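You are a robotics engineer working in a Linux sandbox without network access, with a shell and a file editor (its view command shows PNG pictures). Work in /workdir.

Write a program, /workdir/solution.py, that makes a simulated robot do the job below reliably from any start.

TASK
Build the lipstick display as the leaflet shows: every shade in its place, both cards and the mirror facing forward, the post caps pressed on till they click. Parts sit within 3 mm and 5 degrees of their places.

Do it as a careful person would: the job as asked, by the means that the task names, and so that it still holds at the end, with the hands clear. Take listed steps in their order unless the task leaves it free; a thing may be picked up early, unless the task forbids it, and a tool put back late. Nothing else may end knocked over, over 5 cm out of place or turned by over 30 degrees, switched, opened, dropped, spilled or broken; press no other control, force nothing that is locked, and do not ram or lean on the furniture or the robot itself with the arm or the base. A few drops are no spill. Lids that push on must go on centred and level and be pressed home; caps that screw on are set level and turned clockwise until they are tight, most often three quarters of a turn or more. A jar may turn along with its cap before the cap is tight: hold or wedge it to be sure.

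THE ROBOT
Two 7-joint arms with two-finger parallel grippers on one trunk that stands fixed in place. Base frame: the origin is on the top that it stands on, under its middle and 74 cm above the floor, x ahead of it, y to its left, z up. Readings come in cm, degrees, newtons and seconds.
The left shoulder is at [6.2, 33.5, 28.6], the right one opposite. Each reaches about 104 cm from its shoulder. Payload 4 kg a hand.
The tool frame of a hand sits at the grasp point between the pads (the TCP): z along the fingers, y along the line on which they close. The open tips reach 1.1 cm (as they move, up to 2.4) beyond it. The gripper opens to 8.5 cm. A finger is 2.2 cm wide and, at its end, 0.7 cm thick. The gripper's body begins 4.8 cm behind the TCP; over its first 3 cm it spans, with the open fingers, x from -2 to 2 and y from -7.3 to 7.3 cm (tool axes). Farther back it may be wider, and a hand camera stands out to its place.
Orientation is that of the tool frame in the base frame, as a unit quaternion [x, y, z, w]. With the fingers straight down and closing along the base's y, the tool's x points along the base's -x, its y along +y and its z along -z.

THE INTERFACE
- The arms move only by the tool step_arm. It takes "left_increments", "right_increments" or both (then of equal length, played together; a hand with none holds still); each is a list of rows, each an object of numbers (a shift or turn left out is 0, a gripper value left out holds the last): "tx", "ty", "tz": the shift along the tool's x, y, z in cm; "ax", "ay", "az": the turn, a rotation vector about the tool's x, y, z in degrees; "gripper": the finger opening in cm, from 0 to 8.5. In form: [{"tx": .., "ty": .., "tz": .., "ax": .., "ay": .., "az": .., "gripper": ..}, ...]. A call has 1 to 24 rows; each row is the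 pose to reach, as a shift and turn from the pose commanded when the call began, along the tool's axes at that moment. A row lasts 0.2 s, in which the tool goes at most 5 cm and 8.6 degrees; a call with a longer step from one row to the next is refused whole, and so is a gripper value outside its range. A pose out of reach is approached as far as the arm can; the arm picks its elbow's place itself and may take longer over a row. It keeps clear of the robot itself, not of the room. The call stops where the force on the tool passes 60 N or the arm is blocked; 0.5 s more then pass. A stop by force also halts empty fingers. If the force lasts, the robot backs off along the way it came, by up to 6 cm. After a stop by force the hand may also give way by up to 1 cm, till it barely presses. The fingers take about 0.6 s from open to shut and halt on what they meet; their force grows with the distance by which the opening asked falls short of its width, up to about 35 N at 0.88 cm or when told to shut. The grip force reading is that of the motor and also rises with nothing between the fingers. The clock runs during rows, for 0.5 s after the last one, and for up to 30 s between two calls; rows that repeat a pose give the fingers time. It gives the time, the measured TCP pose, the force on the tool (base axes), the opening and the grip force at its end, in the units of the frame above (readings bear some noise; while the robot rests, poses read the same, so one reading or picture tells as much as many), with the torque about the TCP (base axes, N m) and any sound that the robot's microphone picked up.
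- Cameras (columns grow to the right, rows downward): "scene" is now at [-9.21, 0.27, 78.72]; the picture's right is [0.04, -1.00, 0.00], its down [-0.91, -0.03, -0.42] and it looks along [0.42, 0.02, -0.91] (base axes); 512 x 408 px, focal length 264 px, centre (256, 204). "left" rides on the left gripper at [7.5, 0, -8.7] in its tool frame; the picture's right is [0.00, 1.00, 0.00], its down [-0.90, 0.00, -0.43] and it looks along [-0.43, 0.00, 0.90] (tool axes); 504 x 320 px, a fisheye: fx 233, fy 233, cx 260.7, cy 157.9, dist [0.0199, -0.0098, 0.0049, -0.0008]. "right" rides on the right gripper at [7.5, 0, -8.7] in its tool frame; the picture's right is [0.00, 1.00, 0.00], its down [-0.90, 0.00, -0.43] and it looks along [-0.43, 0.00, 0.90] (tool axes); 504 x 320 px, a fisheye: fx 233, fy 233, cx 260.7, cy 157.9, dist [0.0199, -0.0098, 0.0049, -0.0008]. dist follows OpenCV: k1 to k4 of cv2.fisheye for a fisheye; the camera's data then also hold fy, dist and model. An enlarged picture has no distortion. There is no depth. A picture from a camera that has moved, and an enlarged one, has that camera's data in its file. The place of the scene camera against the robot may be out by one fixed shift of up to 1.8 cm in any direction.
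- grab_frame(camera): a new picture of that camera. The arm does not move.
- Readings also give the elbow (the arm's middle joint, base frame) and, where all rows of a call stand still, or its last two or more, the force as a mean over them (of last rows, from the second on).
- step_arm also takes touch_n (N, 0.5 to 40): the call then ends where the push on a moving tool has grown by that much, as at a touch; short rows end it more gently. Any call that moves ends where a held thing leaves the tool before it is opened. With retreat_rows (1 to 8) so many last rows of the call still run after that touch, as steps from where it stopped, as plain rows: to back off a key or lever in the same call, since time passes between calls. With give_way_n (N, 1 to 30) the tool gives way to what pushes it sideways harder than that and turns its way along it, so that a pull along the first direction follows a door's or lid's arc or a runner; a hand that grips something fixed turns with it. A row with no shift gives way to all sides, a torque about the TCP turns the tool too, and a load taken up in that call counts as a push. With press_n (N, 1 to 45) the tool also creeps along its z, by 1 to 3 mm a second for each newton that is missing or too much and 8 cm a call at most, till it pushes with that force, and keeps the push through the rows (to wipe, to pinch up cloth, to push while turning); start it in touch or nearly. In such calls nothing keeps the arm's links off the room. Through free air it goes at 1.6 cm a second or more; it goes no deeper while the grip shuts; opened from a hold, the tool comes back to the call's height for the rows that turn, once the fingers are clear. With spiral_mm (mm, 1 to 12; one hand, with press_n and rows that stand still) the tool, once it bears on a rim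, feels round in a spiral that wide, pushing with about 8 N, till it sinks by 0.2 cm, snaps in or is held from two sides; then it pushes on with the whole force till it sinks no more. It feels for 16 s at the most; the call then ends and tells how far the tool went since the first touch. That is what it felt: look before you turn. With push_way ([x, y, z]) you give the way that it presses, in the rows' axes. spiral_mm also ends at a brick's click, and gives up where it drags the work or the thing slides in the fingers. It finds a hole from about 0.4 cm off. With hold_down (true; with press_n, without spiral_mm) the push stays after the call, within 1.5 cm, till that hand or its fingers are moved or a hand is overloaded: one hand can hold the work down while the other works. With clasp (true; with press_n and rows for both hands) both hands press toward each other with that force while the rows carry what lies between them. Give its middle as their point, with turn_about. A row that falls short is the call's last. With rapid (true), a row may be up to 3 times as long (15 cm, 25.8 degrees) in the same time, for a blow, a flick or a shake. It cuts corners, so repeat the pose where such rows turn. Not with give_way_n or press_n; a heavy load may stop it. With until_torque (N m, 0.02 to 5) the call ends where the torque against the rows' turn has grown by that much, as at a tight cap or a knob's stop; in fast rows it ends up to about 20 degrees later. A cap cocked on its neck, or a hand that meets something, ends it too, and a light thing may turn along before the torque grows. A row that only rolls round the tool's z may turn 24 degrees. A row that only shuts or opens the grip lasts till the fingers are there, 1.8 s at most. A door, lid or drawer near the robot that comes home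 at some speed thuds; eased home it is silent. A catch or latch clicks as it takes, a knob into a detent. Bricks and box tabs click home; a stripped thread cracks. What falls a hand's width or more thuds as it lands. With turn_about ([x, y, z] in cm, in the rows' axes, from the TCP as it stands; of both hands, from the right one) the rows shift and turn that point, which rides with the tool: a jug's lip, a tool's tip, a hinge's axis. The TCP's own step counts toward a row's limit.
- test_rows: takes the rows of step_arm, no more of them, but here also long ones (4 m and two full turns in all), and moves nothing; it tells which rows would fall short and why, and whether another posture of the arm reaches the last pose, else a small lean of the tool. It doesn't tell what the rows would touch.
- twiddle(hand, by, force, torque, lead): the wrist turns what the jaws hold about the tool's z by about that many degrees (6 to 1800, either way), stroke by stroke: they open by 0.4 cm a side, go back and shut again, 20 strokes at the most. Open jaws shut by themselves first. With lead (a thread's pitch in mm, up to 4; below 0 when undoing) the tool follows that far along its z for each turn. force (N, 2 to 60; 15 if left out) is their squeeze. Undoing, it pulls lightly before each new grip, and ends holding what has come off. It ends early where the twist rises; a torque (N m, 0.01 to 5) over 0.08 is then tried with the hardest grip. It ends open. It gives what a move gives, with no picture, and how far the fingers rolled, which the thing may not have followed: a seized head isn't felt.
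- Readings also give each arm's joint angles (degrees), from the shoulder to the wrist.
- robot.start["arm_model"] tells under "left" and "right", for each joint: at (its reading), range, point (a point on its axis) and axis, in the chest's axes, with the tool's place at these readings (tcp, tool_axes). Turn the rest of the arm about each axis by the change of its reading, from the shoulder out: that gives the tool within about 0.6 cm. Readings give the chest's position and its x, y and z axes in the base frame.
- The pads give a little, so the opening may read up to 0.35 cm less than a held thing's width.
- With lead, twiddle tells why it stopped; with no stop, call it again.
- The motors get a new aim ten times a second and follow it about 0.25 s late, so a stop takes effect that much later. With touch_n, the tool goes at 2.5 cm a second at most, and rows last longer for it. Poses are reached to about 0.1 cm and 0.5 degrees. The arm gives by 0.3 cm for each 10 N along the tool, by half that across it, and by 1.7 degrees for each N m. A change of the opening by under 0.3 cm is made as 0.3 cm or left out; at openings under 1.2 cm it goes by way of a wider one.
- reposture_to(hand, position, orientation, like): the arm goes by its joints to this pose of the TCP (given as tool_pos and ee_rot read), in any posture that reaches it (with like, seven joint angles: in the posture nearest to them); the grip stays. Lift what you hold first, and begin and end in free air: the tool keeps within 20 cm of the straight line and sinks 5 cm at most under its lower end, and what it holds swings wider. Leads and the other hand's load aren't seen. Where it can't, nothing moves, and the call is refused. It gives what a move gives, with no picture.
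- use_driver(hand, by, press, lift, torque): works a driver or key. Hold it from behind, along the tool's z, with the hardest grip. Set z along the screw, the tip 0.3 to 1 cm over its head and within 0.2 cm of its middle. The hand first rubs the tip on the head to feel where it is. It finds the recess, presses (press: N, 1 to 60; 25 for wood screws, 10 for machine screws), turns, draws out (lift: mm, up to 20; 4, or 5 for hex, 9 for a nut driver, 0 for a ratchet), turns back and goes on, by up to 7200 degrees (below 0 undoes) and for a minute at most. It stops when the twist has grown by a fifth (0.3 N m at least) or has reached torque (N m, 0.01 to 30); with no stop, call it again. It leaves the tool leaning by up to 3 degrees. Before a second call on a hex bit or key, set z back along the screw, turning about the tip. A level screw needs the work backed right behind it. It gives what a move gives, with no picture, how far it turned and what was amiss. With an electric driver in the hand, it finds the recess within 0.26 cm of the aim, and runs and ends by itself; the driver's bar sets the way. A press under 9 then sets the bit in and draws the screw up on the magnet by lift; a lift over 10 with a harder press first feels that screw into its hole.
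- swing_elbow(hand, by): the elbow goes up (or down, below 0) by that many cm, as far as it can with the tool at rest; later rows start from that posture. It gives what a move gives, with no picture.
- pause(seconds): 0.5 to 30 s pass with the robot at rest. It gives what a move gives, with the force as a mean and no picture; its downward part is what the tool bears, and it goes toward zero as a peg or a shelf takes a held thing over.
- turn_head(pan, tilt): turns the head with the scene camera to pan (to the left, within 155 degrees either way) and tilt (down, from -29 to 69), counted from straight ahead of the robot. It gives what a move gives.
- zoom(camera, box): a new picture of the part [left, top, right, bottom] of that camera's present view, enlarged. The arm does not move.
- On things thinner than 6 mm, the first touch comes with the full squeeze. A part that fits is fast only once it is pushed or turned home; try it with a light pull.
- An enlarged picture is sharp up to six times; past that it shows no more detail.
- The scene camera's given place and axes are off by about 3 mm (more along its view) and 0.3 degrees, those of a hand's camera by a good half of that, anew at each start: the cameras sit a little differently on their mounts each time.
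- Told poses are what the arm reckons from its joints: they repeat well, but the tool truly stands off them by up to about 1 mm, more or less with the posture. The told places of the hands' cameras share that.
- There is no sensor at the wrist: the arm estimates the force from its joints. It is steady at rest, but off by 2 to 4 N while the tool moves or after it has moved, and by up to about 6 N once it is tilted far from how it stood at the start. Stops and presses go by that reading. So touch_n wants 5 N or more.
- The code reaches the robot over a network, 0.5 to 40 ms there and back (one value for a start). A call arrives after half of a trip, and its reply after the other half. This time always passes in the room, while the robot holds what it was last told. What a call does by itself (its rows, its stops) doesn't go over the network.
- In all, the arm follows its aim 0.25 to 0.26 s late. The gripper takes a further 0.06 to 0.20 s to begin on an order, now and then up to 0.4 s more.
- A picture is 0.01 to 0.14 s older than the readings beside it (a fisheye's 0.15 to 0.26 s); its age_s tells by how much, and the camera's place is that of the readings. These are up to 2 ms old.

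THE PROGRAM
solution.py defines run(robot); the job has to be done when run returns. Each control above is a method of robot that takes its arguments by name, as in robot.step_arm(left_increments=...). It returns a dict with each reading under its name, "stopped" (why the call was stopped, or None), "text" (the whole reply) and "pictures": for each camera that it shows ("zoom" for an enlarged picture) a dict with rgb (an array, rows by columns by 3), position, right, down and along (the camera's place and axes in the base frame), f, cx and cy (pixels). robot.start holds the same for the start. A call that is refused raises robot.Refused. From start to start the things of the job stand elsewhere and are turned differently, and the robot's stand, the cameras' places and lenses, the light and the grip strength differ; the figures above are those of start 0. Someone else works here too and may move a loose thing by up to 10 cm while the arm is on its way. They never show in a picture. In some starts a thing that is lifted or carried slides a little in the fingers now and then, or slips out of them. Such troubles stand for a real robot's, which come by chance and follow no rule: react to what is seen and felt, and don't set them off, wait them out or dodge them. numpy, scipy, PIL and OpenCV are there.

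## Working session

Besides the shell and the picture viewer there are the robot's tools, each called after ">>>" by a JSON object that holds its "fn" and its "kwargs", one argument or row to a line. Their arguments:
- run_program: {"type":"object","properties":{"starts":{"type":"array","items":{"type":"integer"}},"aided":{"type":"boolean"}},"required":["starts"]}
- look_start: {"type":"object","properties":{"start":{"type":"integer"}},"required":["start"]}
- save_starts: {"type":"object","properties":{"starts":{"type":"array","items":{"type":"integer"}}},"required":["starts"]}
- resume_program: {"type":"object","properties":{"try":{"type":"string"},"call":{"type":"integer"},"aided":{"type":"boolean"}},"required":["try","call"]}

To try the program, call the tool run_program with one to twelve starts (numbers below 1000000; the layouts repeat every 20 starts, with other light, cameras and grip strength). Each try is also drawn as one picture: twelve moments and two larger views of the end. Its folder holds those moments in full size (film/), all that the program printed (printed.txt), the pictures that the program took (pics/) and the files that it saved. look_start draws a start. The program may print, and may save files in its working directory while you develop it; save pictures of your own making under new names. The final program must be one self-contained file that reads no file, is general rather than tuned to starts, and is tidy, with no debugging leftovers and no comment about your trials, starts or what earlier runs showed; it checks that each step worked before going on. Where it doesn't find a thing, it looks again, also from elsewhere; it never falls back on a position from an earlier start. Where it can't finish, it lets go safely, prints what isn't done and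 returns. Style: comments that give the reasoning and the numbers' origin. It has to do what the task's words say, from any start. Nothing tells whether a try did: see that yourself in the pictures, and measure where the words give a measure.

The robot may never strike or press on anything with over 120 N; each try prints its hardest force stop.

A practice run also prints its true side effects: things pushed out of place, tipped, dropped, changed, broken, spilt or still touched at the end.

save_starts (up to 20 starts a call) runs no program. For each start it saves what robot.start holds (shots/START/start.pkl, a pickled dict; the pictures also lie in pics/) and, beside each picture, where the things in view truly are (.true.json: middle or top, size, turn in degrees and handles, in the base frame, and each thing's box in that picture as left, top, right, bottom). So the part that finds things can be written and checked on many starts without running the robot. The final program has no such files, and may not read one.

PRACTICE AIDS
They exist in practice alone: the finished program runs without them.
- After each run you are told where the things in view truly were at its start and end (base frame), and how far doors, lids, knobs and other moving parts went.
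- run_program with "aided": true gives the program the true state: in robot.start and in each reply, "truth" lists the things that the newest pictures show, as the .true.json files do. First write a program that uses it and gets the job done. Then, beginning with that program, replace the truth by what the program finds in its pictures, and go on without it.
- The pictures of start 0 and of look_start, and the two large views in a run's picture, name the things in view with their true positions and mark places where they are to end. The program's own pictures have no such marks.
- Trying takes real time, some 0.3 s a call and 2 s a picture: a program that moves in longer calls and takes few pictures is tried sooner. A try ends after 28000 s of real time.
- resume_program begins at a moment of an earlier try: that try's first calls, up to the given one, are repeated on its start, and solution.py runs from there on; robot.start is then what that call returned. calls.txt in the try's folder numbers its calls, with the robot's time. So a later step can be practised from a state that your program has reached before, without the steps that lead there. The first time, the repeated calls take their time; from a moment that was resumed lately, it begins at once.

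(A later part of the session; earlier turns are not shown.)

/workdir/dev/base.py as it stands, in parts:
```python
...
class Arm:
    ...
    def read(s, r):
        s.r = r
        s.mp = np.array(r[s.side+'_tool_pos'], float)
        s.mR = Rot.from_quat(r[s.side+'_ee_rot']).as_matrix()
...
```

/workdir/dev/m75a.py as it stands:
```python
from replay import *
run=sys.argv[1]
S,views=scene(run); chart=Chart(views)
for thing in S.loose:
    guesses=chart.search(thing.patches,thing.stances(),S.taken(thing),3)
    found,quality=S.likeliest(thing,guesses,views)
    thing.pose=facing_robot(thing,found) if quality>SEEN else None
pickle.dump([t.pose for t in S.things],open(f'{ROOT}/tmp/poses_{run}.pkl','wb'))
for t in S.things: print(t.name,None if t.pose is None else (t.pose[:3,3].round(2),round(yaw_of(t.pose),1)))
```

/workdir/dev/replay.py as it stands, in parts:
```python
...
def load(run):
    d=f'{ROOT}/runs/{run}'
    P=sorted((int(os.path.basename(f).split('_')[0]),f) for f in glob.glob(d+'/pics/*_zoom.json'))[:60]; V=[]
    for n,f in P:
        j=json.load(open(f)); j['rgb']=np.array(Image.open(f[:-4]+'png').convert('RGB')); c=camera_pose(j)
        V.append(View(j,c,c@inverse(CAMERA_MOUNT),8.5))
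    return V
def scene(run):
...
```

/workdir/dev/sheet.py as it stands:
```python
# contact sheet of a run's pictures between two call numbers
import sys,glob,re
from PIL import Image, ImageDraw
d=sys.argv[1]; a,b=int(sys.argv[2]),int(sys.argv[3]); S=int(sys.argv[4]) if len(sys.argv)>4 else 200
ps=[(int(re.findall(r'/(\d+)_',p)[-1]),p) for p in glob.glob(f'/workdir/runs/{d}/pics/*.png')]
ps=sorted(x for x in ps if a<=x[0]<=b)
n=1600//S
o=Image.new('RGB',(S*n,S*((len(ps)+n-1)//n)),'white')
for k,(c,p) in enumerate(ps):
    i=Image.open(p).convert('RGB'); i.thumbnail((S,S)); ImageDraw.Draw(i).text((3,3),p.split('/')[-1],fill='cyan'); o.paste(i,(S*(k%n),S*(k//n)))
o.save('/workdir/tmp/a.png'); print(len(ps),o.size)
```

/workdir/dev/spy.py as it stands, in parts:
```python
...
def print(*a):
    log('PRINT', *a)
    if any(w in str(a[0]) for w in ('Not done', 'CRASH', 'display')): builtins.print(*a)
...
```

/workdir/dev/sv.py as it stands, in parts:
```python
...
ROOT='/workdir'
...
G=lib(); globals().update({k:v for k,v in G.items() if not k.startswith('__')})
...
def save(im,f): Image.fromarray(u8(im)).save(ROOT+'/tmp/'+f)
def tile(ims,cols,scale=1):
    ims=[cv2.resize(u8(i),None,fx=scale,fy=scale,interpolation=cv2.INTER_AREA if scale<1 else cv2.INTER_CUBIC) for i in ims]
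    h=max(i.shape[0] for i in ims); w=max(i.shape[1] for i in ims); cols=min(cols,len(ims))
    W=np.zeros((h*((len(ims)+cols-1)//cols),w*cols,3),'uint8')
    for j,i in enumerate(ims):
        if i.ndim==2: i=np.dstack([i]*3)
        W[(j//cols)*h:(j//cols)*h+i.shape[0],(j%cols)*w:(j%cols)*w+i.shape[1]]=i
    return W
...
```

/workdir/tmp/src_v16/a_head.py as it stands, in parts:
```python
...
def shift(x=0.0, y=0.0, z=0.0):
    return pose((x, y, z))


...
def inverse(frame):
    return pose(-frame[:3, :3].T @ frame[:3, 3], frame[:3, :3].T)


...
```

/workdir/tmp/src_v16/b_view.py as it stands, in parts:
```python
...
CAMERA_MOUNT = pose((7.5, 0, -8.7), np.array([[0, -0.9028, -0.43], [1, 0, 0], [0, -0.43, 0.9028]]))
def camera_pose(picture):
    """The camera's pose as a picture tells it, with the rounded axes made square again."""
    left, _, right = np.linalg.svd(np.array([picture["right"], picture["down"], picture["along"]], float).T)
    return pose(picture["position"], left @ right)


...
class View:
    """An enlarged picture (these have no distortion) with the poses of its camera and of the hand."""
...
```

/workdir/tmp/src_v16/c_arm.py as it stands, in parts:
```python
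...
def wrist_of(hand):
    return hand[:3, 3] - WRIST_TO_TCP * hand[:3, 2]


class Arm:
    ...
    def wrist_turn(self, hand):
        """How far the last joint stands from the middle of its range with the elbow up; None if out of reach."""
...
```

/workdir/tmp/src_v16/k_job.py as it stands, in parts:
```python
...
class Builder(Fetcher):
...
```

View /workdir/tmp/a2.png

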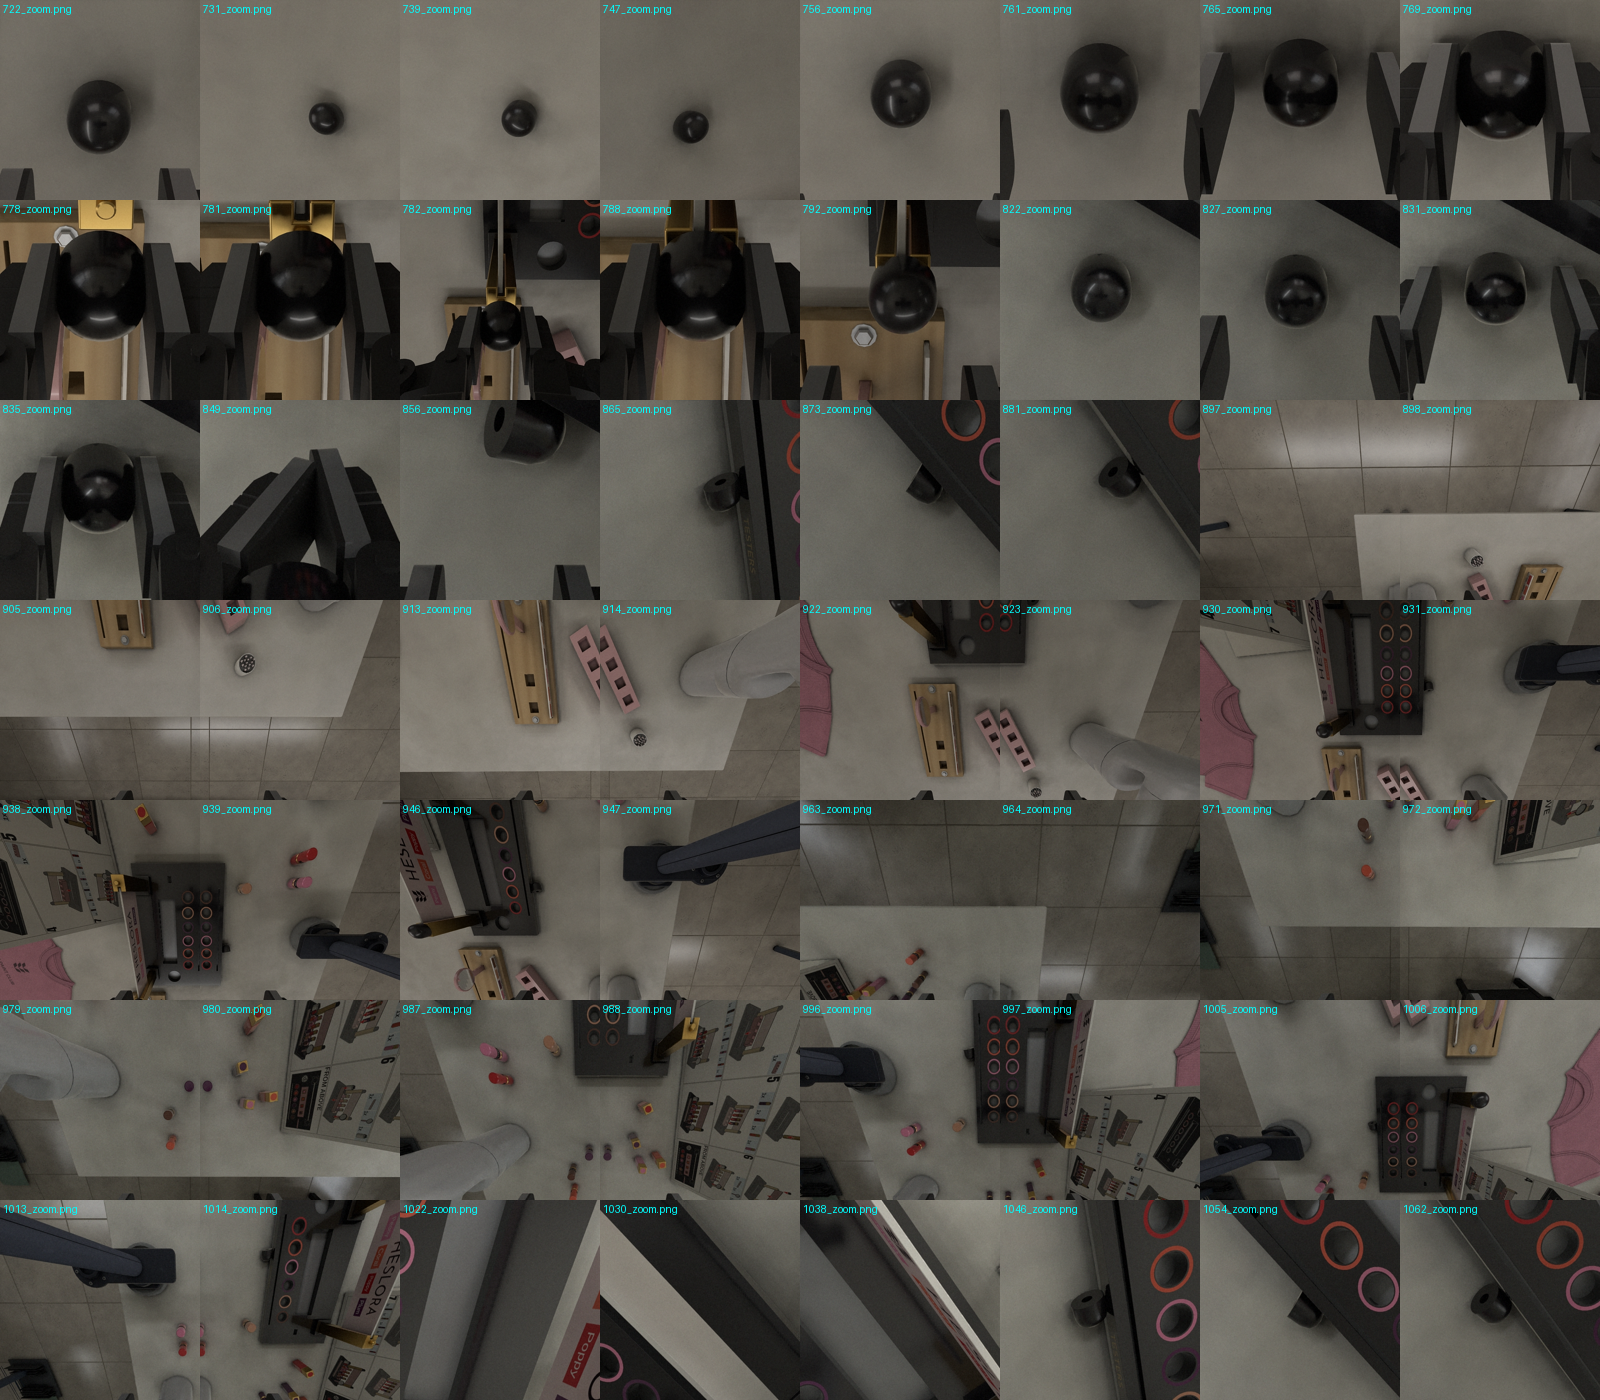

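View /workdir/tmp/a3.png

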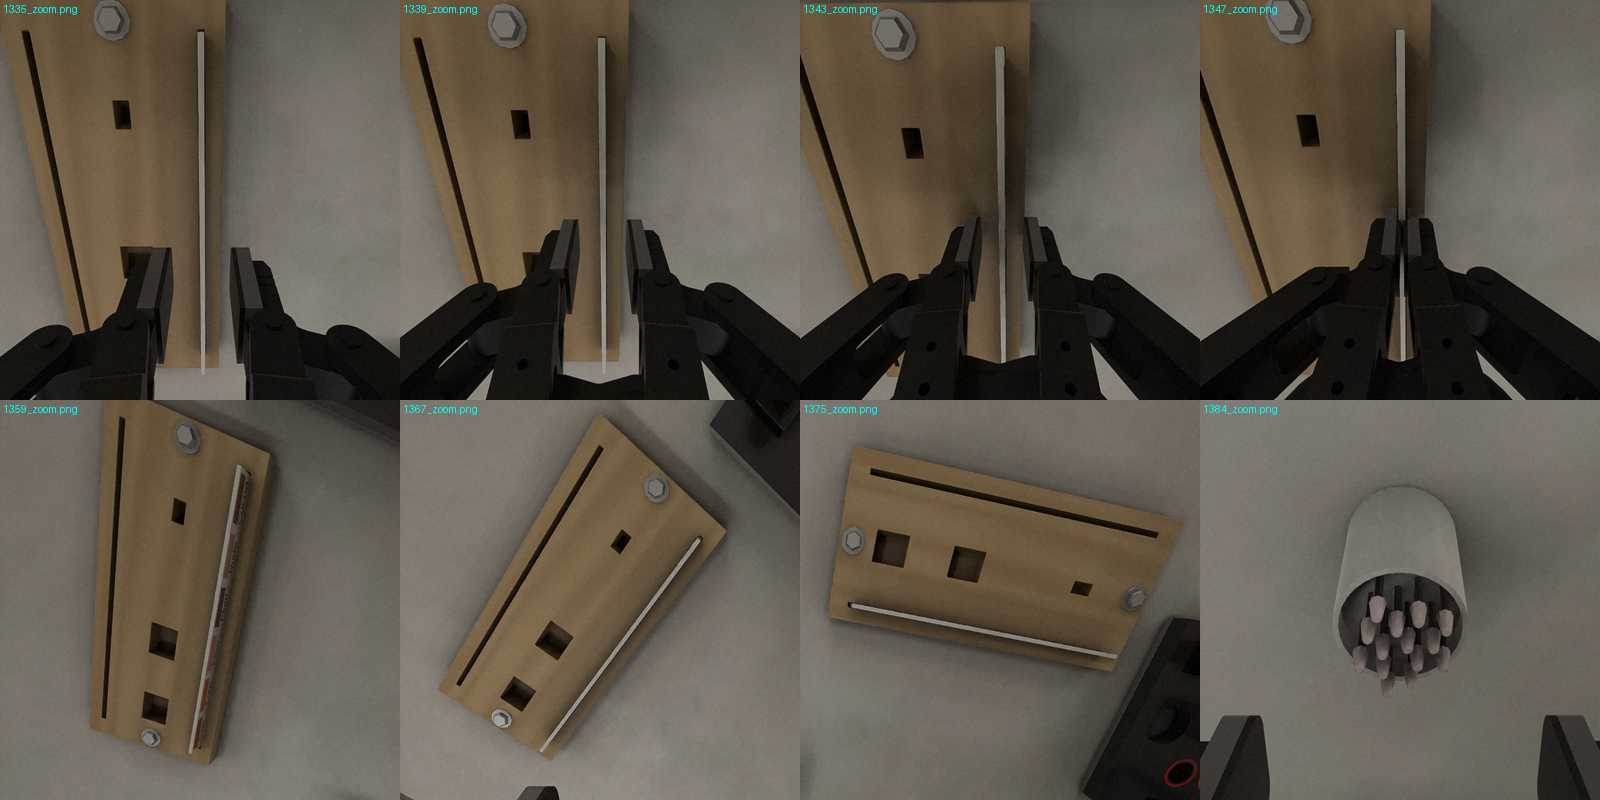

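```bash
cd /workdir && cat src/g_search.py && python3 dev/sheet.py 068_start80 1495 1830 200 && awk '$1>=1490 && $1<=1764 {printf "%s %s %s; ", $1,$2,$4}' runs/068_start80/calls.txt | cut -c1-9000; cd dev; python3 m75a.py 068_start80
```

```text
# ---------------------------------------------------------------------------------------------------------------------
# Searching the table by colour
# ---------------------------------------------------------------------------------------------------------------------

TABLE_LOW, TABLE_HIGH = (-14, -72), (74, 76)        # the corners of what is searched: as far as the hands can work


def table_colour(view):
    """The bare table's colour in a view: that of the lighter ones among its nearly grey pixels."""
    rgb = view.rgb[::6, ::6].reshape(-1, 3) + 4.0
    red, blue = np.log(rgb[:, 0] / rgb[:, 1]), np.log(rgb[:, 2] / rgb[:, 1])
    grey = rgb[(np.abs(red) < 0.25) & (np.abs(blue + 0.08) < 0.28)]
    grey = grey if len(grey) > 50 else rgb
    low, high = np.percentile(grey[:, 1], (50, 90))
    return np.median(grey[(grey[:, 1] >= low) & (grey[:, 1] <= high)], axis=0) - 4


def likeness(view, colour):
    """How well each pixel fits a colour, from 0 to 1. Each misfit is divided by how much light and gloss make it vary;
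    they change a colour's hue least."""
    if colour not in view.likenesses:
        rgb = cv2.GaussianBlur((view.rgb / table_colour(view)).astype(np.float32), (0, 0), 0.7)
        light = rgb.max(-1) + 0.02
        tint = (rgb[..., ::2] - rgb[..., 1:2]) / light[..., None]
        if colour == "dark":
            misfit = (light / 0.25) ** 2 + (norm(tint) * light / 0.05) ** 2
        elif colour == "bare":
            misfit = (np.log(light / 0.95) / 0.2) ** 2 + (norm(tint) / 0.04) ** 2
        elif colour == "tinted":
            misfit = (0.3 / (norm(tint) + 1e-3)) ** 2
        elif colour == "speckled":
            blur = 0.3 * view.focal / view.eye[2]       # the wands' tips are 0.3 cm thick
            spread = cv2.GaussianBlur(np.abs(light - cv2.GaussianBlur(light, (0, 0), blur)), (0, 0), blur)
            misfit = (0.16 / (spread + 1e-3)) ** 2 + (norm(cv2.GaussianBlur(tint, (0, 0), blur)) / 0.1) ** 2
        else:
            model = np.array(COLOURS[colour])
            aim = (model[::2] - model[1]) / model.max()
            strength, hue = norm(aim), unit(aim)
            misfit = (((tint @ hue - strength) / (0.02 + 0.15 * strength)) ** 2
                      + (np.log(light / model.max()) / 0.2) ** 2
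                      + (tint @ (hue[1], -hue[0]) / (0.07 if colour in ("gold", "wood") else 0.03)) ** 2)
        view.likenesses[colour] = (255 / (1 + (misfit / 4) ** 2)).astype(np.uint8)       # bytes, to save memory
    return view.likenesses[colour] / np.float32(255)


def agreement(thing, frame, views, screens):
    """How well the views show the colours that tell a thing's ends, sides or shade apart; 1 if it has none. A colour
    that no view can see counts half."""
    result, screens = 1.0, placed(thing.solids, frame) + screens
    for patch in thing.tells:
        points, shown = carry(frame, patch.points), []
        for view in views:
            pixels = view.pixels(points)
            seen = view.holds(pixels) & ~np.any([solid.hides(points, view.eye) for solid in screens], 0)
            shown += list(sample(likeness(view, patch.colour), pixels[None])[0, seen])
        share = np.mean(shown) if shown else patch.wanted / 2
        result *= (share if patch.wanted else 1 - share) ** (1 / len(thing.tells))
    return result


class Chart:
    """What several views show of the table at a given height, laid over one another."""
    CELL = 0.2      # finer than the smallest mark, the 0.3 cm ring round a lipstick's hole
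    PLANE = 1.5     # about the middle of a lying thing

    def __init__(self, views, low=TABLE_LOW, high=TABLE_HIGH):
        self.views, self.low, self.layers = views, low, {}
        self.shape = tuple(np.rint(np.subtract(high, low) / self.CELL).astype(int) + 1)
        self.places = low + self.CELL * np.stack(np.indices(self.shape), -1)

    def spread(self, view, image, height=PLANE):
        """An image in the view's pixels, as it falls on the cells at this height."""
        lens = np.array([[view.focal, 0, view.middle[0]], [0, view.focal, view.middle[1]], [0, 0, 1]])
        cells = np.array([[0, self.CELL, self.low[0]], [self.CELL, 0, self.low[1]], [0, 0, height], [0, 0, 1]])
        return cv2.warpPerspective(image, lens @ inverse(view.camera)[:3] @ cells, self.shape[::-1],
                                   flags=cv2.INTER_LINEAR | cv2.WARP_INVERSE_MAP)

    def layer(self, colour, height):
        if (colour, height) not in self.layers:
            total = sum(self.spread(view, np.dstack([likeness(view, colour) * view.weight, view.weight]), height)
                        for view in self.views)
            self.layers[colour, height] = total[..., 0] / (total[..., 1] + 0.05)
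        return self.layers[colour, height]

    def score(self, patches, stance):
        """For each cell, how well a thing that stood there, turned like stance, would explain the colours."""
        result = np.ones(self.shape, np.float32)
        for patch in patches:
            mean = np.zeros(self.shape, np.float32)
            for x, y, z in carry(stance, patch.points):
                step = np.array([[1, 0, y / self.CELL], [0, 1, x / self.CELL]])
                mean += cv2.warpAffine(self.layer(patch.colour, round(z * 5) / 5), step, self.shape[::-1],
                                       flags=cv2.INTER_NEAREST | cv2.WARP_INVERSE_MAP) / len(patch.points)
            result *= mean if patch.wanted else 1 - mean
        return np.maximum(result, 0) ** (1 / sum(patch.wanted for patch in patches))

    def search(self, patches, stances, taken=(), count=1):
        """Scores and poses for the likeliest places outside the solids that are taken."""
        scores = np.array([self.score(patches, stance) for stance in stances])
        best, found = scores.max(0), []
        while len(found) < count and best.max() > 0:
            cell = np.unravel_index(best.argmax(), self.shape)
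            if all(solid.gaps(np.r_[self.places[cell], 1]) > 0.5 for solid in taken):
                stance = stances[scores[:, cell[0], cell[1]].argmax()]
                found.append((float(best[cell]), shift(*self.places[cell]) @ stance))
            best[norm(self.places - self.places[cell]) < 2] = 0
        return found

    def slopes(self, view, height=PLANE):
        """A view's slope in each cell as a complex number. Its angle is doubled, so that an edge counts the same
        whichever side is the lighter one."""
        down, across = np.gradient(self.spread(view, view.smooth, height), axis=(0, 1))
        squares = ((down + 1j * across) ** 2).sum(-1)
        return squares / np.sqrt(np.abs(squares) + 1e-6)

    def changes(self, earlier, known):
        """Places, the largest first, where most views show edges that are neither in the earlier views from the same
        stations nor within the known solids."""
        total, weights, five = 0, 0.1, np.ones((5, 5))
        for view, old in zip(self.views, earlier):
            weight = self.spread(view, view.weight * view.beside(known))
            weight *= cv2.erode(weight * self.spread(old, old.weight), five) > 0
            now, before = np.abs(self.slopes(view)), cv2.dilate(np.abs(self.slopes(old)), np.ones((3, 3)))
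            total += weight * cv2.dilate(np.float32(now > 2 * view.grain + 1.3 * before) * (weight > 0), five)
            weights += weight
        _, _, stats, middles = cv2.connectedComponentsWithStats(cv2.dilate(np.uint8(total > weights / 2), five))
        areas = stats[1:, cv2.CC_STAT_AREA] * self.CELL ** 2      # a cap, the smallest part, makes 18 square cm
        return [self.low + self.CELL * middles[1 + i, ::-1] for i in np.argsort(-areas) if areas[i] > 6]


def scan(solids, stances, views, spot, known):
    """For each stance: how well the solids' edges can lie on those of the views within 4 cm of the spot, and where.
    Each view is spread out at every whole cm of height, so that a shift of the stance is the same shift of cells."""
    chart, reach = Chart(views, spot - 16, spot + 16), int(4 / Chart.CELL)
    scores = np.zeros((len(stances), 2 * reach + 1, 2 * reach + 1), np.float32)
    for view in views:
        fields, mask = [], view.weight * view.beside(known)
        for height in range(int(POST_TOP) + 5):
            free, slopes = cv2.erode(chart.spread(view, mask, height), np.ones((3, 3))) > 0, chart.slopes(view, height)
            slopes *= free * np.abs(slopes) / (np.abs(slopes) ** 2 + (5 * view.grain) ** 2)
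            fields.append(cv2.GaussianBlur(np.float32(np.dstack([slopes.real, slopes.imag, free])), (0, 0), 0.6))
        windows = np.lib.stride_tricks.sliding_window_view(np.array(fields), scores.shape[1:], (1, 2))
        for score, stance in zip(scores, stances):
            shape = placed(solids, shift(*spot) @ stance)
            points, ways = map(np.vstack, zip(*(solid.edges(view.eye) for solid in shape if solid.sharp)))
            seen = ~np.any([solid.hides(points, view.eye) for solid in shape], axis=0)
            rays, heights = np.array([points, points + ways])[:, seen] - view.eye, np.rint(points[seen, 2]).astype(int)
            starts, ends = view.eye[:2] + rays[..., :2] * (heights[:, None] - view.eye[2]) / rays[..., 2:]
            across = -((ends - starts) @ (1, 1j)) ** 2 / (norm(ends - starts) + 1e-6)
            corners = np.rint((starts - chart.low) / Chart.CELL).astype(int) - reach
            rows, columns = np.clip(corners, 0, windows.shape[1] - 1).T
            # An edge that should show and does not counts against the stance.
            weights = np.float32([across.real, across.imag, -0.2 * np.abs(across)]).T
            score += np.tensordot(weights, windows[heights.clip(0, len(fields) - 1), rows, columns])
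    cells = [np.array(np.unravel_index(score.argmax(), score.shape)) for score in scores]
    return [(float(score.max()), shift(*spot + (cell - reach) * Chart.CELL) @ stance)
            for score, cell, stance in zip(scores, cells, stances)]
54 (1600, 1400)
1490 1600.5 swing_elbow; 1491 1602.2 step_arm; 1492 1603.2 pause; 1493 1603.2 zoom; 1494 1608.0 test_rows; 1495 1608.0 test_rows; 1496 1608.7 step_arm; 1497 1612.4 step_arm; 1498 1613.2 swing_elbow; 1499 1614.1 step_arm; 1500 1615.1 pause; 1501 1616.1 pause; 1502 1616.1 zoom; 1503 1616.9 step_arm; 1504 1619.6 step_arm; 1505 1620.6 pause; 1506 1620.6 zoom; 1507 1621.3 step_arm; 1508 1622.5 step_arm; 1509 1623.5 pause; 1510 1623.5 zoom; 1511 1625.0 step_arm; 1512 1625.1 test_rows; 1513 1626.0 step_arm; 1514 1631.3 step_arm; 1515 1636.7 step_arm; 1516 1637.6 step_arm; 1517 1639.1 swing_elbow; 1518 1640.2 step_arm; 1519 1641.2 pause; 1520 1641.2 zoom; 1521 1642.0 step_arm; 1522 1643.1 pause; 1523 1643.1 zoom; 1524 1643.2 zoom; 1525 1644.0 step_arm; 1526 1644.7 step_arm; 1527 1647.4 step_arm; 1528 1649.8 step_arm; 1529 1650.8 pause; 1530 1650.8 zoom; 1531 1652.4 step_arm; 1532 1654.3 step_arm; 1533 1655.3 pause; 1534 1655.3 zoom; 1535 1655.7 test_rows; 1536 1655.8 test_rows; 1537 1656.5 step_arm; 1538 1659.4 step_arm; 1539 1660.2 swing_elbow; 1540 1661.1 step_arm; 1541 1662.1 pause; 1542 1663.1 pause; 1543 1663.1 zoom; 1544 1663.9 step_arm; 1545 1666.2 step_arm; 1546 1667.2 pause; 1547 1667.2 zoom; 1548 1668.0 step_arm; 1549 1669.1 step_arm; 1550 1670.1 pause; 1551 1670.1 zoom; 1552 1671.6 step_arm; 1553 1671.6 test_rows; 1554 1672.6 step_arm; 1555 1676.7 step_arm; 1556 1677.5 swing_elbow; 1557 1678.6 step_arm; 1558 1679.6 pause; 1559 1679.6 zoom; 1560 1680.5 step_arm; 1561 1681.5 pause; 1562 1681.5 zoom; 1563 1681.6 zoom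; 1564 1682.4 step_arm; 1565 1683.1 step_arm; 1566 1685.6 step_arm; 1567 1688.0 step_arm; 1568 1689.0 pause; 1569 1689.0 zoom; 1570 1690.5 step_arm; 1571 1692.5 step_arm; 1572 1693.5 pause; 1573 1693.5 zoom; 1574 1694.1 test_rows; 1575 1694.1 test_rows; 1576 1694.8 step_arm; 1577 1699.5 step_arm; 1578 1700.3 swing_elbow; 1579 1703.1 reposture_to; 1580 1704.5 step_arm; 1581 1705.5 pause; 1582 1706.5 pause; 1583 1706.5 zoom; 1584 1707.2 step_arm; 1585 1709.5 step_arm; 1586 1710.5 pause; 1587 1710.5 zoom; 1588 1711.3 step_arm; 1589 1712.4 step_arm; 1590 1713.4 pause; 1591 1713.4 zoom; 1592 1715.0 step_arm; 1593 1715.1 test_rows; 1594 1716.0 step_arm; 1595 1721.3 step_arm; 1596 1726.6 step_arm; 1597 1727.7 step_arm; 1598 1729.0 swing_elbow; 1599 1730.1 step_arm; 1600 1731.1 pause; 1601 1731.1 zoom; 1602 1732.0 step_arm; 1603 1733.0 pause; 1604 1733.0 zoom; 1605 1733.1 zoom; 1606 1733.9 step_arm; 1607 1734.6 step_arm; 1608 1737.1 step_arm; 1609 1739.3 step_arm; 1610 1740.3 pause; 1611 1740.3 zoom; 1612 1741.4 step_arm; 1613 1743.3 step_arm; 1614 1744.3 pause; 1615 1744.3 zoom; 1616 1755.4 test_rows; 1617 1755.6 test_rows; 1618 1756.3 step_arm; 1619 1758.0 step_arm; 1620 1759.1 swing_elbow; 1621 1760.8 reposture_to; 1622 1761.7 step_arm; 1623 1762.7 pause; 1624 1763.7 pause; 1625 1763.7 zoom; 1626 1764.5 step_arm; 1627 1767.6 step_arm; 1628 1768.6 pause; 1629 1768.6 zoom; 1630 1769.3 step_arm; 1631 1771.3 step_arm; 1632 1772.3 pause; 1633 1772.3 zoom; 1634 1773.0 step_arm; 1635 1774.2 step_arm; 1636 1775.2 pause; 1637 1775.2 zoom; 1638 1776.7 step_arm; 1639 1776.7 test_rows; 1640 1777.6 step_arm; 1641 1781.3 step_arm; 1642 1782.2 swing_elbow; 1643 1783.5 step_arm; 1644 1784.5 pause; 1645 1784.5 zoom; 1646 1785.3 step_arm; 1647 1788.4 step_arm; 1648 1789.3 step_arm; 1649 1791.2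 step_arm; 1650 1792.2 pause; 1651 1792.2 zoom; 1652 1794.6 test_rows; 1653 1795.5 step_arm; 1654 1801.0 step_arm; 1655 1803.5 step_arm; 1656 1805.3 swing_elbow; 1657 1808.3 reposture_to; 1658 1809.2 step_arm; 1659 1810.2 pause; 1660 1810.3 test_rows; 1661 1810.6 test_rows; 1662 1811.4 step_arm; 1663 1817.4 step_arm; 1664 1819.3 step_arm; 1665 1821.1 swing_elbow; 1666 1822.6 step_arm; 1667 1823.6 pause; 1668 1824.6 pause; 1669 1824.6 zoom; 1670 1826.1 step_arm; 1671 1829.2 step_arm; 1672 1830.2 pause; 1673 1830.2 zoom; 1674 1831.0 step_arm; 1675 1832.9 step_arm; 1676 1833.9 pause; 1677 1833.9 zoom; 1678 1834.7 step_arm; 1679 1835.8 step_arm; 1680 1836.8 pause; 1681 1836.8 zoom; 1682 1838.3 step_arm; 1683 1839.1 test_rows; 1684 1840.2 step_arm; 1685 1845.6 step_arm; 1686 1851.0 step_arm; 1687 1857.0 step_arm; 1688 1859.9 step_arm; 1689 1860.7 swing_elbow; 1690 1862.0 step_arm; 1691 1863.0 pause; 1692 1863.0 zoom; 1693 1863.9 step_arm; 1694 1866.7 step_arm; 1695 1867.6 step_arm; 1696 1868.2 step_arm; 1697 1869.4 step_arm; 1698 1869.8 test_rows; 1699 1870.6 step_arm; 1700 1871.8 step_arm; 1701 1872.2 test_rows; 1702 1872.9 step_arm; 1703 1873.6 step_arm; 1704 1874.0 test_rows; 1705 1874.7 step_arm; 1706 1875.4 step_arm; 1707 1875.8 test_rows; 1708 1877.3 step_arm; 1709 1877.7 test_rows; 1710 1878.4 step_arm; 1711 1884.5 step_arm; 1712 1887.6 step_arm; 1713 1888.9 swing_elbow; 1714 1892.0 reposture_to; 1715 1892.9 step_arm; 1716 1893.9 pause; 1717 1893.9 test_rows; 1718 1893.9 test_rows; 1719 1894.6 step_arm; 1720 1900.1 step_arm; 1721 1901.8 step_arm; 1722 1902.9 swing_elbow; 1723 1905.0 reposture_to; 1724 1905.9 step_arm; 1725 1906.9 pause; 1726 1907.9 pause; 1727 1907.9 zoom; 1728 1908.7 step_arm; 1729 1911.2 step_arm; 1730 1912.2 pause; 1731 1912.2 zoom; 1732 1912.9 step_arm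; 1733 1914.0 step_arm; 1734 1915.0 pause; 1735 1915.0 zoom; 1736 1916.6 step_arm; 1737 1916.6 test_rows; 1738 1917.7 step_arm; 1739 1922.3 step_arm; 1740 1923.2 swing_elbow; 1741 1924.3 step_arm; 1742 1925.3 pause; 1743 1925.3 zoom; 1744 1926.1 step_arm; 1745 1927.1 pause; 1746 1927.1 zoom; 1747 1927.3 zoom; 1748 1928.1 step_arm; 1749 1928.8 step_arm; 1750 1931.5 step_arm; 1751 1933.9 step_arm; 1752 1934.9 pause; 1753 1934.9 zoom; 1754 1936.0 step_arm; 1755 1937.9 step_arm; 1756 1938.9 pause; 1757 1938.9 zoom; 1758 1961.0 test_rows; 1759 1962.0 step_arm; 1760 1968.0 step_arm; 1761 1969.6 step_arm; 1762 1971.4 swing_elbow; 1763 1973.0 step_arm; 1764 1974.0 pause; 
robot (array([0., 0., 0.]), np.float64(-0.0))
base (array([32.98, -1.09,  0.  ]), np.float64(0.1))
rack (array([42.01, 31.42,  0.  ]), np.float64(-0.1))
leaflet (array([ 46.4, -25.6,   0. ]), np.float64(4.0))
post (array([42.02, 39.92,  0.5 ]), np.float64(-0.1))
post (array([42.01, 33.92,  0.5 ]), np.float64(-0.1))
mirror (array([41.99, 24.42,  0.5 ]), np.float64(-0.1))
header card (array([46.31, 31.41,  0.5 ]), np.float64(-0.1))
shade strip (array([37.71, 31.43,  0.5 ]), np.float64(-0.1))
gloss riser (array([26.31, 32.95,  0.  ]), np.float64(28.1))
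pink gloss (array([ 36.88, -38.89,   0.  ]), np.float64(-5.7))
orange gloss (array([ 41.76, -37.34,   0.  ]), np.float64(10.8))
red gloss (array([ 36.65, -23.87,   0.  ]), np.float64(28.5))
purple gloss (array([ 34.75, -31.94,   0.  ]), np.float64(16.7))
red lipstick (array([  8.06, -18.02,   0.  ]), np.float64(-0.0))
orange lipstick (array([ 23.  , -48.44,   0.  ]), np.float64(-0.0))
pink lipstick (array([  7.71, -13.16,   0.  ]), np.float64(-0.0))
purple lipstick (array([ 27.71, -35.35,   0.  ]), np.float64(-0.0))
beige lipstick (array([ 20.07, -11.99,   0.  ]), np.float64(-0.0))
brown lipstick (array([ 22.9 , -41.28,   0.  ]), np.float64(-0.0))
wand pot (array([20.12, 47.45,  0.  ]), np.float64(-0.0))
post cap (array([58.74, 27.73,  0.  ]), np.float64(-0.0))
post cap (array([20.32,  2.76,  0.  ]), np.float64(-0.0))
```

View /workdir/tmp/a.png

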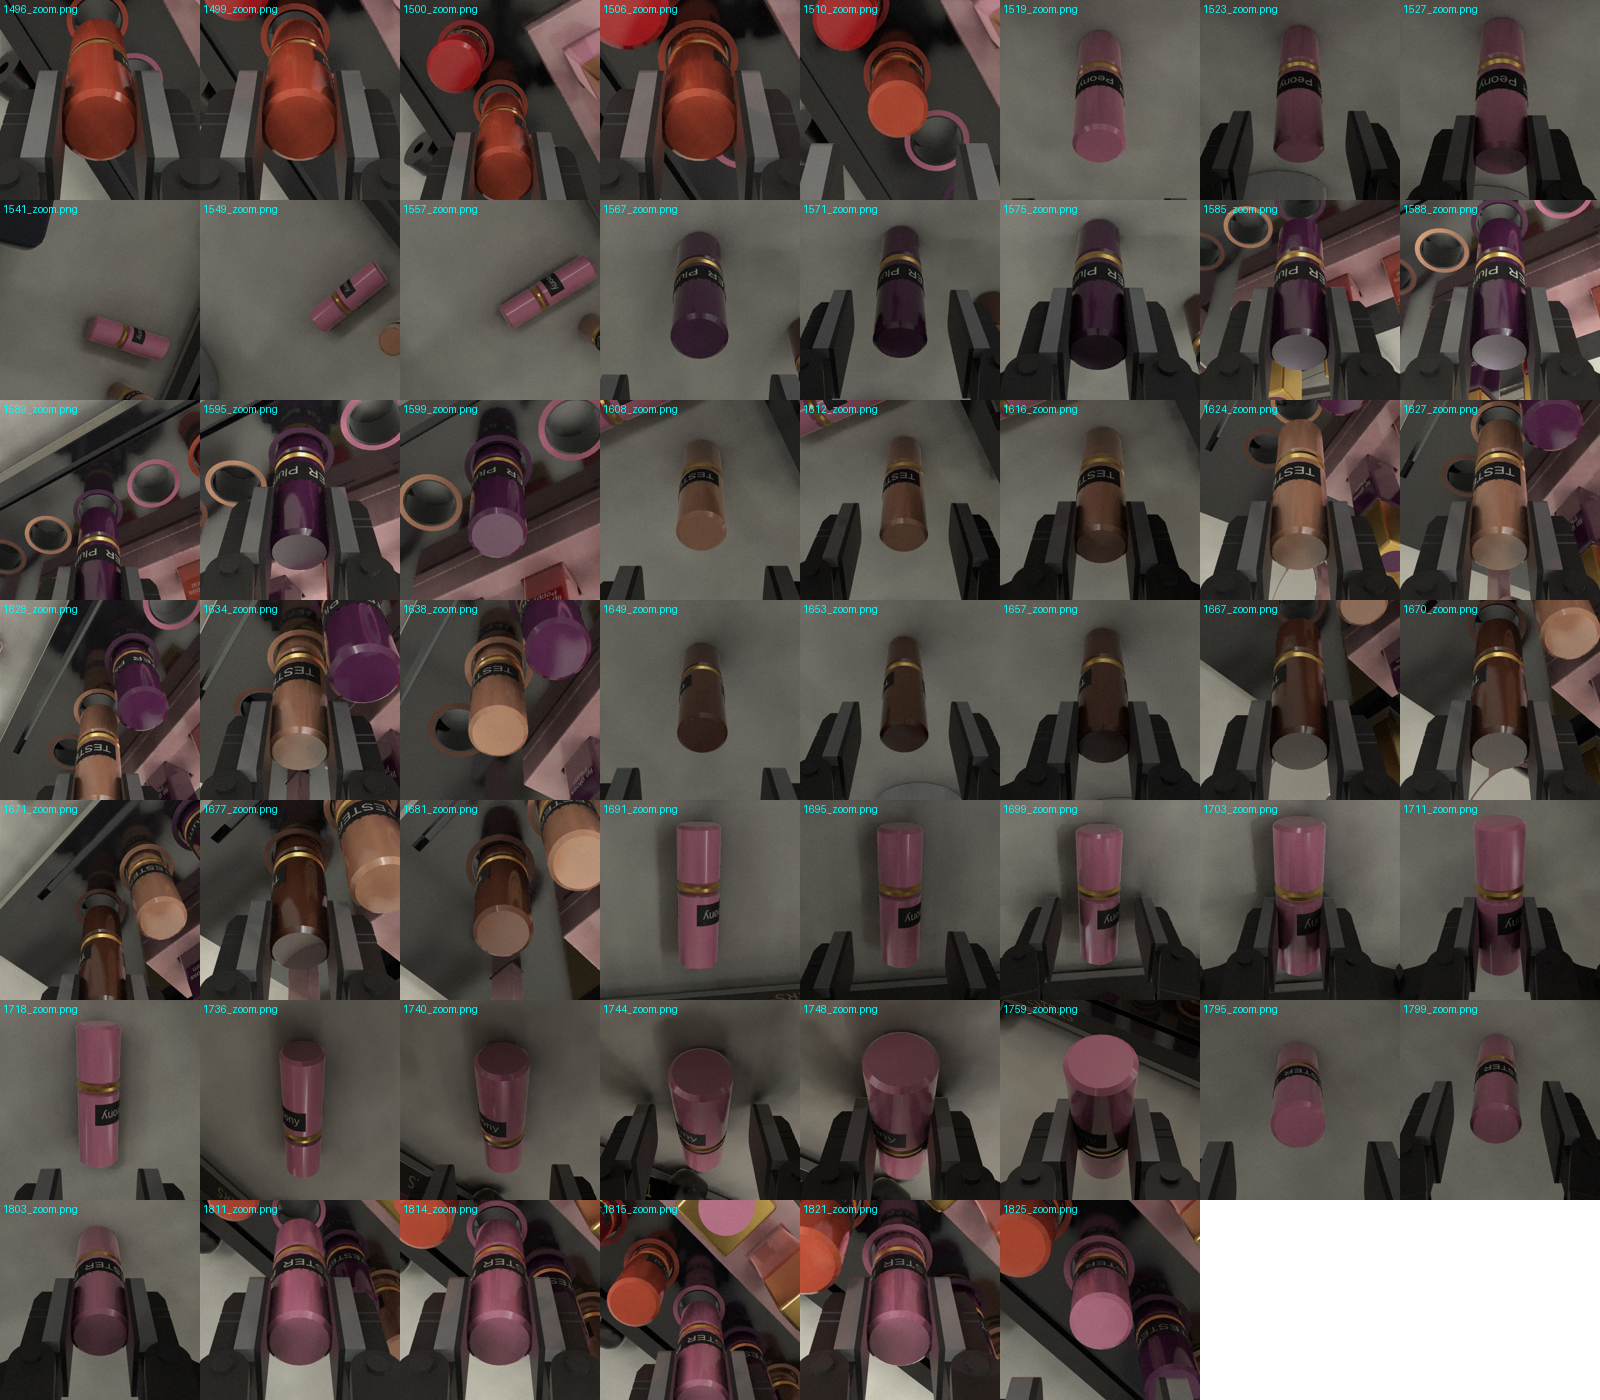

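```bash
cd /workdir/dev && cat > r80.py <<'EOF'
from replay import *
RUN='068_start80'
def pic(n,S,arm=None,opening=8.5,run=RUN):
    f=f'{ROOT}/runs/{run}/pics/{n:03d}_zoom.json'; j=json.load(open(f)); j['rgb']=np.array(Image.open(f[:-4]+'png').convert('RGB'))
    hand=camera_pose(j)@inverse(CAMERA_MOUNT)
    if arm is not None: hand=shift(*arm.offset)@hand
    return View(j,hand@(arm.mount if arm else CAMERA_MOUNT),hand,opening)
def setup80(run=RUN):
    f=f'{ROOT}/tmp/cal_{run}.pkl'
    st=pickle.load(open(ROOT+'/shots/0/start.pkl','rb'))
    class R: start=st
    if not os.path.exists(f):
        keep=G['strain'],G['clearance']; S,views=scene(run); G['strain'],G['clearance']=keep
        pickle.dump([(a.mount,a.offset) for a in S.arms],open(f,'wb'))
    B=Builder(R)
    for a,(m,o) in zip(B.arms,pickle.load(open(f,'rb'))): a.mount,a.offset=m,o
    for t,p in zip(B.things,pickle.load(open(f'{ROOT}/tmp/poses_{run}.pkl','rb'))): t.pose=p
    return B
if __name__=='__main__':
    B=setup80()
    for n in (1691,1703,1711,1718,1736,1748,1759,1795):
        h=pic(n,B).hand; print(n,'tcp',h[:3,3].round(1),'z axis',h[:3,2].round(2),'x axis',h[:3,0].round(2),'wrist',wrist_of(h).round(1),[a.wrist_turn(h) for a in B.arms])
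    print([a.shoulder for a in B.arms]); print(open(f'{ROOT}/runs/{RUN}/pics/1759_zoom.json').read())
EOF
python3 r80.py
```

```text
1691 tcp [19.9 -7.2 12.3] z axis [ 0.  0. -1.] x axis [-1.    0.09 -0.  ] wrist [19.8 -7.2 43.2] [np.float64(-114.1429163763493), np.float64(112.52726777731804)]
1703 tcp [19.7 -7.1  2.7] z axis [-0. -0. -1.] x axis [-1.   0.1  0. ] wrist [19.9 -7.  33.6] [np.float64(-115.22165148118827), np.float64(112.67471884761798)]
1711 tcp [16.5 -6.   6.1] z axis [-0.01  0.   -1.  ] x axis [ 0.5   0.86 -0.  ] wrist [16.8 -6.  37.1] [np.float64(133.4295357169344), np.float64(-7.002012068618782)]
1718 tcp [16.4 -6.   9.7] z axis [ 0.  0. -1.] x axis [0.51 0.86 0.  ] wrist [16.4 -6.1 40.6] [np.float64(134.8706927807721), np.float64(-9.194781854162558)]
1736 tcp [16.9 -5.1 12.5] z axis [ 0.25  0.43 -0.86] x axis [-0.44 -0.75 -0.5 ] wrist [  9.  -18.5  39.3] [np.float64(-25.44092726172874), None]
1748 tcp [17.  -5.   2.8] z axis [ 0.26  0.42 -0.87] x axis [-0.44 -0.75 -0.5 ] wrist [  9.1 -18.1  29.7] [np.float64(-21.8080437846574), None]
1759 tcp [ 15.5 -10.7   7.5] z axis [ 0.75  0.44 -0.49] x axis [0.43 0.24 0.87] wrist [ -7.7 -24.4  22.7] [np.float64(150.82303379295172), None]
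1795 tcp [ 17.  -10.   12.2] z axis [ 0.01  0.   -1.  ] x axis [0.5  0.86 0.01] wrist [ 16.7 -10.1  43.2] [np.float64(136.34945597640882), np.float64(-6.190025484166004)]
[array([ 6.  , 32.99, 28.57]), array([  6.  , -33.01,  28.57])]
{"position": [12.2, -12.78, 18.27], "right": [0.5023, -0.8646, -0.01], "down": [-0.7113, -0.4065, -0.5735], "along": [0.4919, 0.2952, -0.8191], "f": 868.3, "cx": 266.8, "cy": 175.6, "age_s": 0.224}
```

```bash
cd /workdir/dev && cat > r80b.py <<'EOF'
from r80 import *
B=setup80(); arm=B.arms[0]; cap=B.caps[0]
ims=[]
for n in (472,482,485,706,715,769,778,835,849):
    v=pic(n,B,arm,2.4); print(n,'f',v.focal,v.middle,v.rgb.shape,'tcp',v.hand[:3,3].round(2),v.hand[:3,2].round(2))
    ims.append(255*(v.rgb/255*1.6).clip(0,1)**.6)
save(tile(ims,3,1),'a.png')
EOF
python3 r80b.py; sed -n 455,475p ../runs/068_start80/calls.txt | tr '\n' ';'; echo; sed -n 812,835p ../runs/068_start80/calls.txt | tr '\n' ';'
```

```text
472 f 1225.1 [266.7  -6.7] (504, 504, 3) tcp [58.7  27.76  2.64] [ 0.  0. -1.]
482 f 1225.1 [266.7  -6.7] (504, 504, 3) tcp [39.24 10.3  23.77] [-0. -0. -1.]
485 f 1239.9 [272.7  -6.8] (504, 504, 3) tcp [39.06 10.47 21.3 ] [-0.   -0.01 -1.  ]
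706 f 1225.1 [284.2  -1.3] (504, 504, 3) tcp [39.17 10.16 20.76] [ 0.02 -0.   -1.  ]
715 f 1207.4 [289.   -6.6] (504, 504, 3) tcp [58.7  27.54  6.01] [ 0.    0.01 -1.  ]
769 f 1230.0 [266.8   4. ] (504, 504, 3) tcp [57.57 27.84  2.71] [ 0.01  0.   -1.  ]
778 f 1230.0 [266.8   4. ] (504, 504, 3) tcp [39.27 10.5  23.81] [ 0.   -0.01 -1.  ]
835 f 1012.4 [247.5  38.7] (504, 504, 3) tcp [20.59  2.7   2.69] [-0. -0. -1.]
849 f 1243.3 [249.7  -6.8] (504, 504, 3) tcp [20.58  2.65  6.23] [-0. -0. -1.]
455 491.5 s step_arm;456 492.2 s step_arm;457 493.7 s step_arm;458 494.7 s pause;459 494.7 s zoom;460 496.1 s step_arm;461 496.8 s step_arm;462 497.8 s pause;463 497.8 s zoom;464 497.9 s zoom;465 498.7 s step_arm;466 499.4 s step_arm;467 500.8 s step_arm;468 501.9 s pause;469 501.9 s zoom;470 503.3 s step_arm;471 504.0 s step_arm;472 505.0 s pause;473 505.0 s zoom;474 505.1 s zoom;475 505.9 s step_arm;
812 819.2 s pause;813 819.2 s zoom;814 819.2 s test_rows;815 819.2 s test_rows;816 819.9 s step_arm;817 822.0 s step_arm;818 822.8 s swing_elbow;819 823.7 s step_arm;820 824.7 s pause;821 824.7 s zoom;822 824.8 s test_rows;823 824.8 s test_rows;824 825.5 s step_arm;825 828.1 s step_arm;826 829.0 s swing_elbow;827 830.6 s step_arm;828 831.6 s pause;829 831.6 s zoom;830 833.9 s test_rows;831 834.6 s step_arm;832 840.1 s step_arm;833 843.4 s step_arm;834 844.2 s swing_elbow;835 847.4 s reposture_to;
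```

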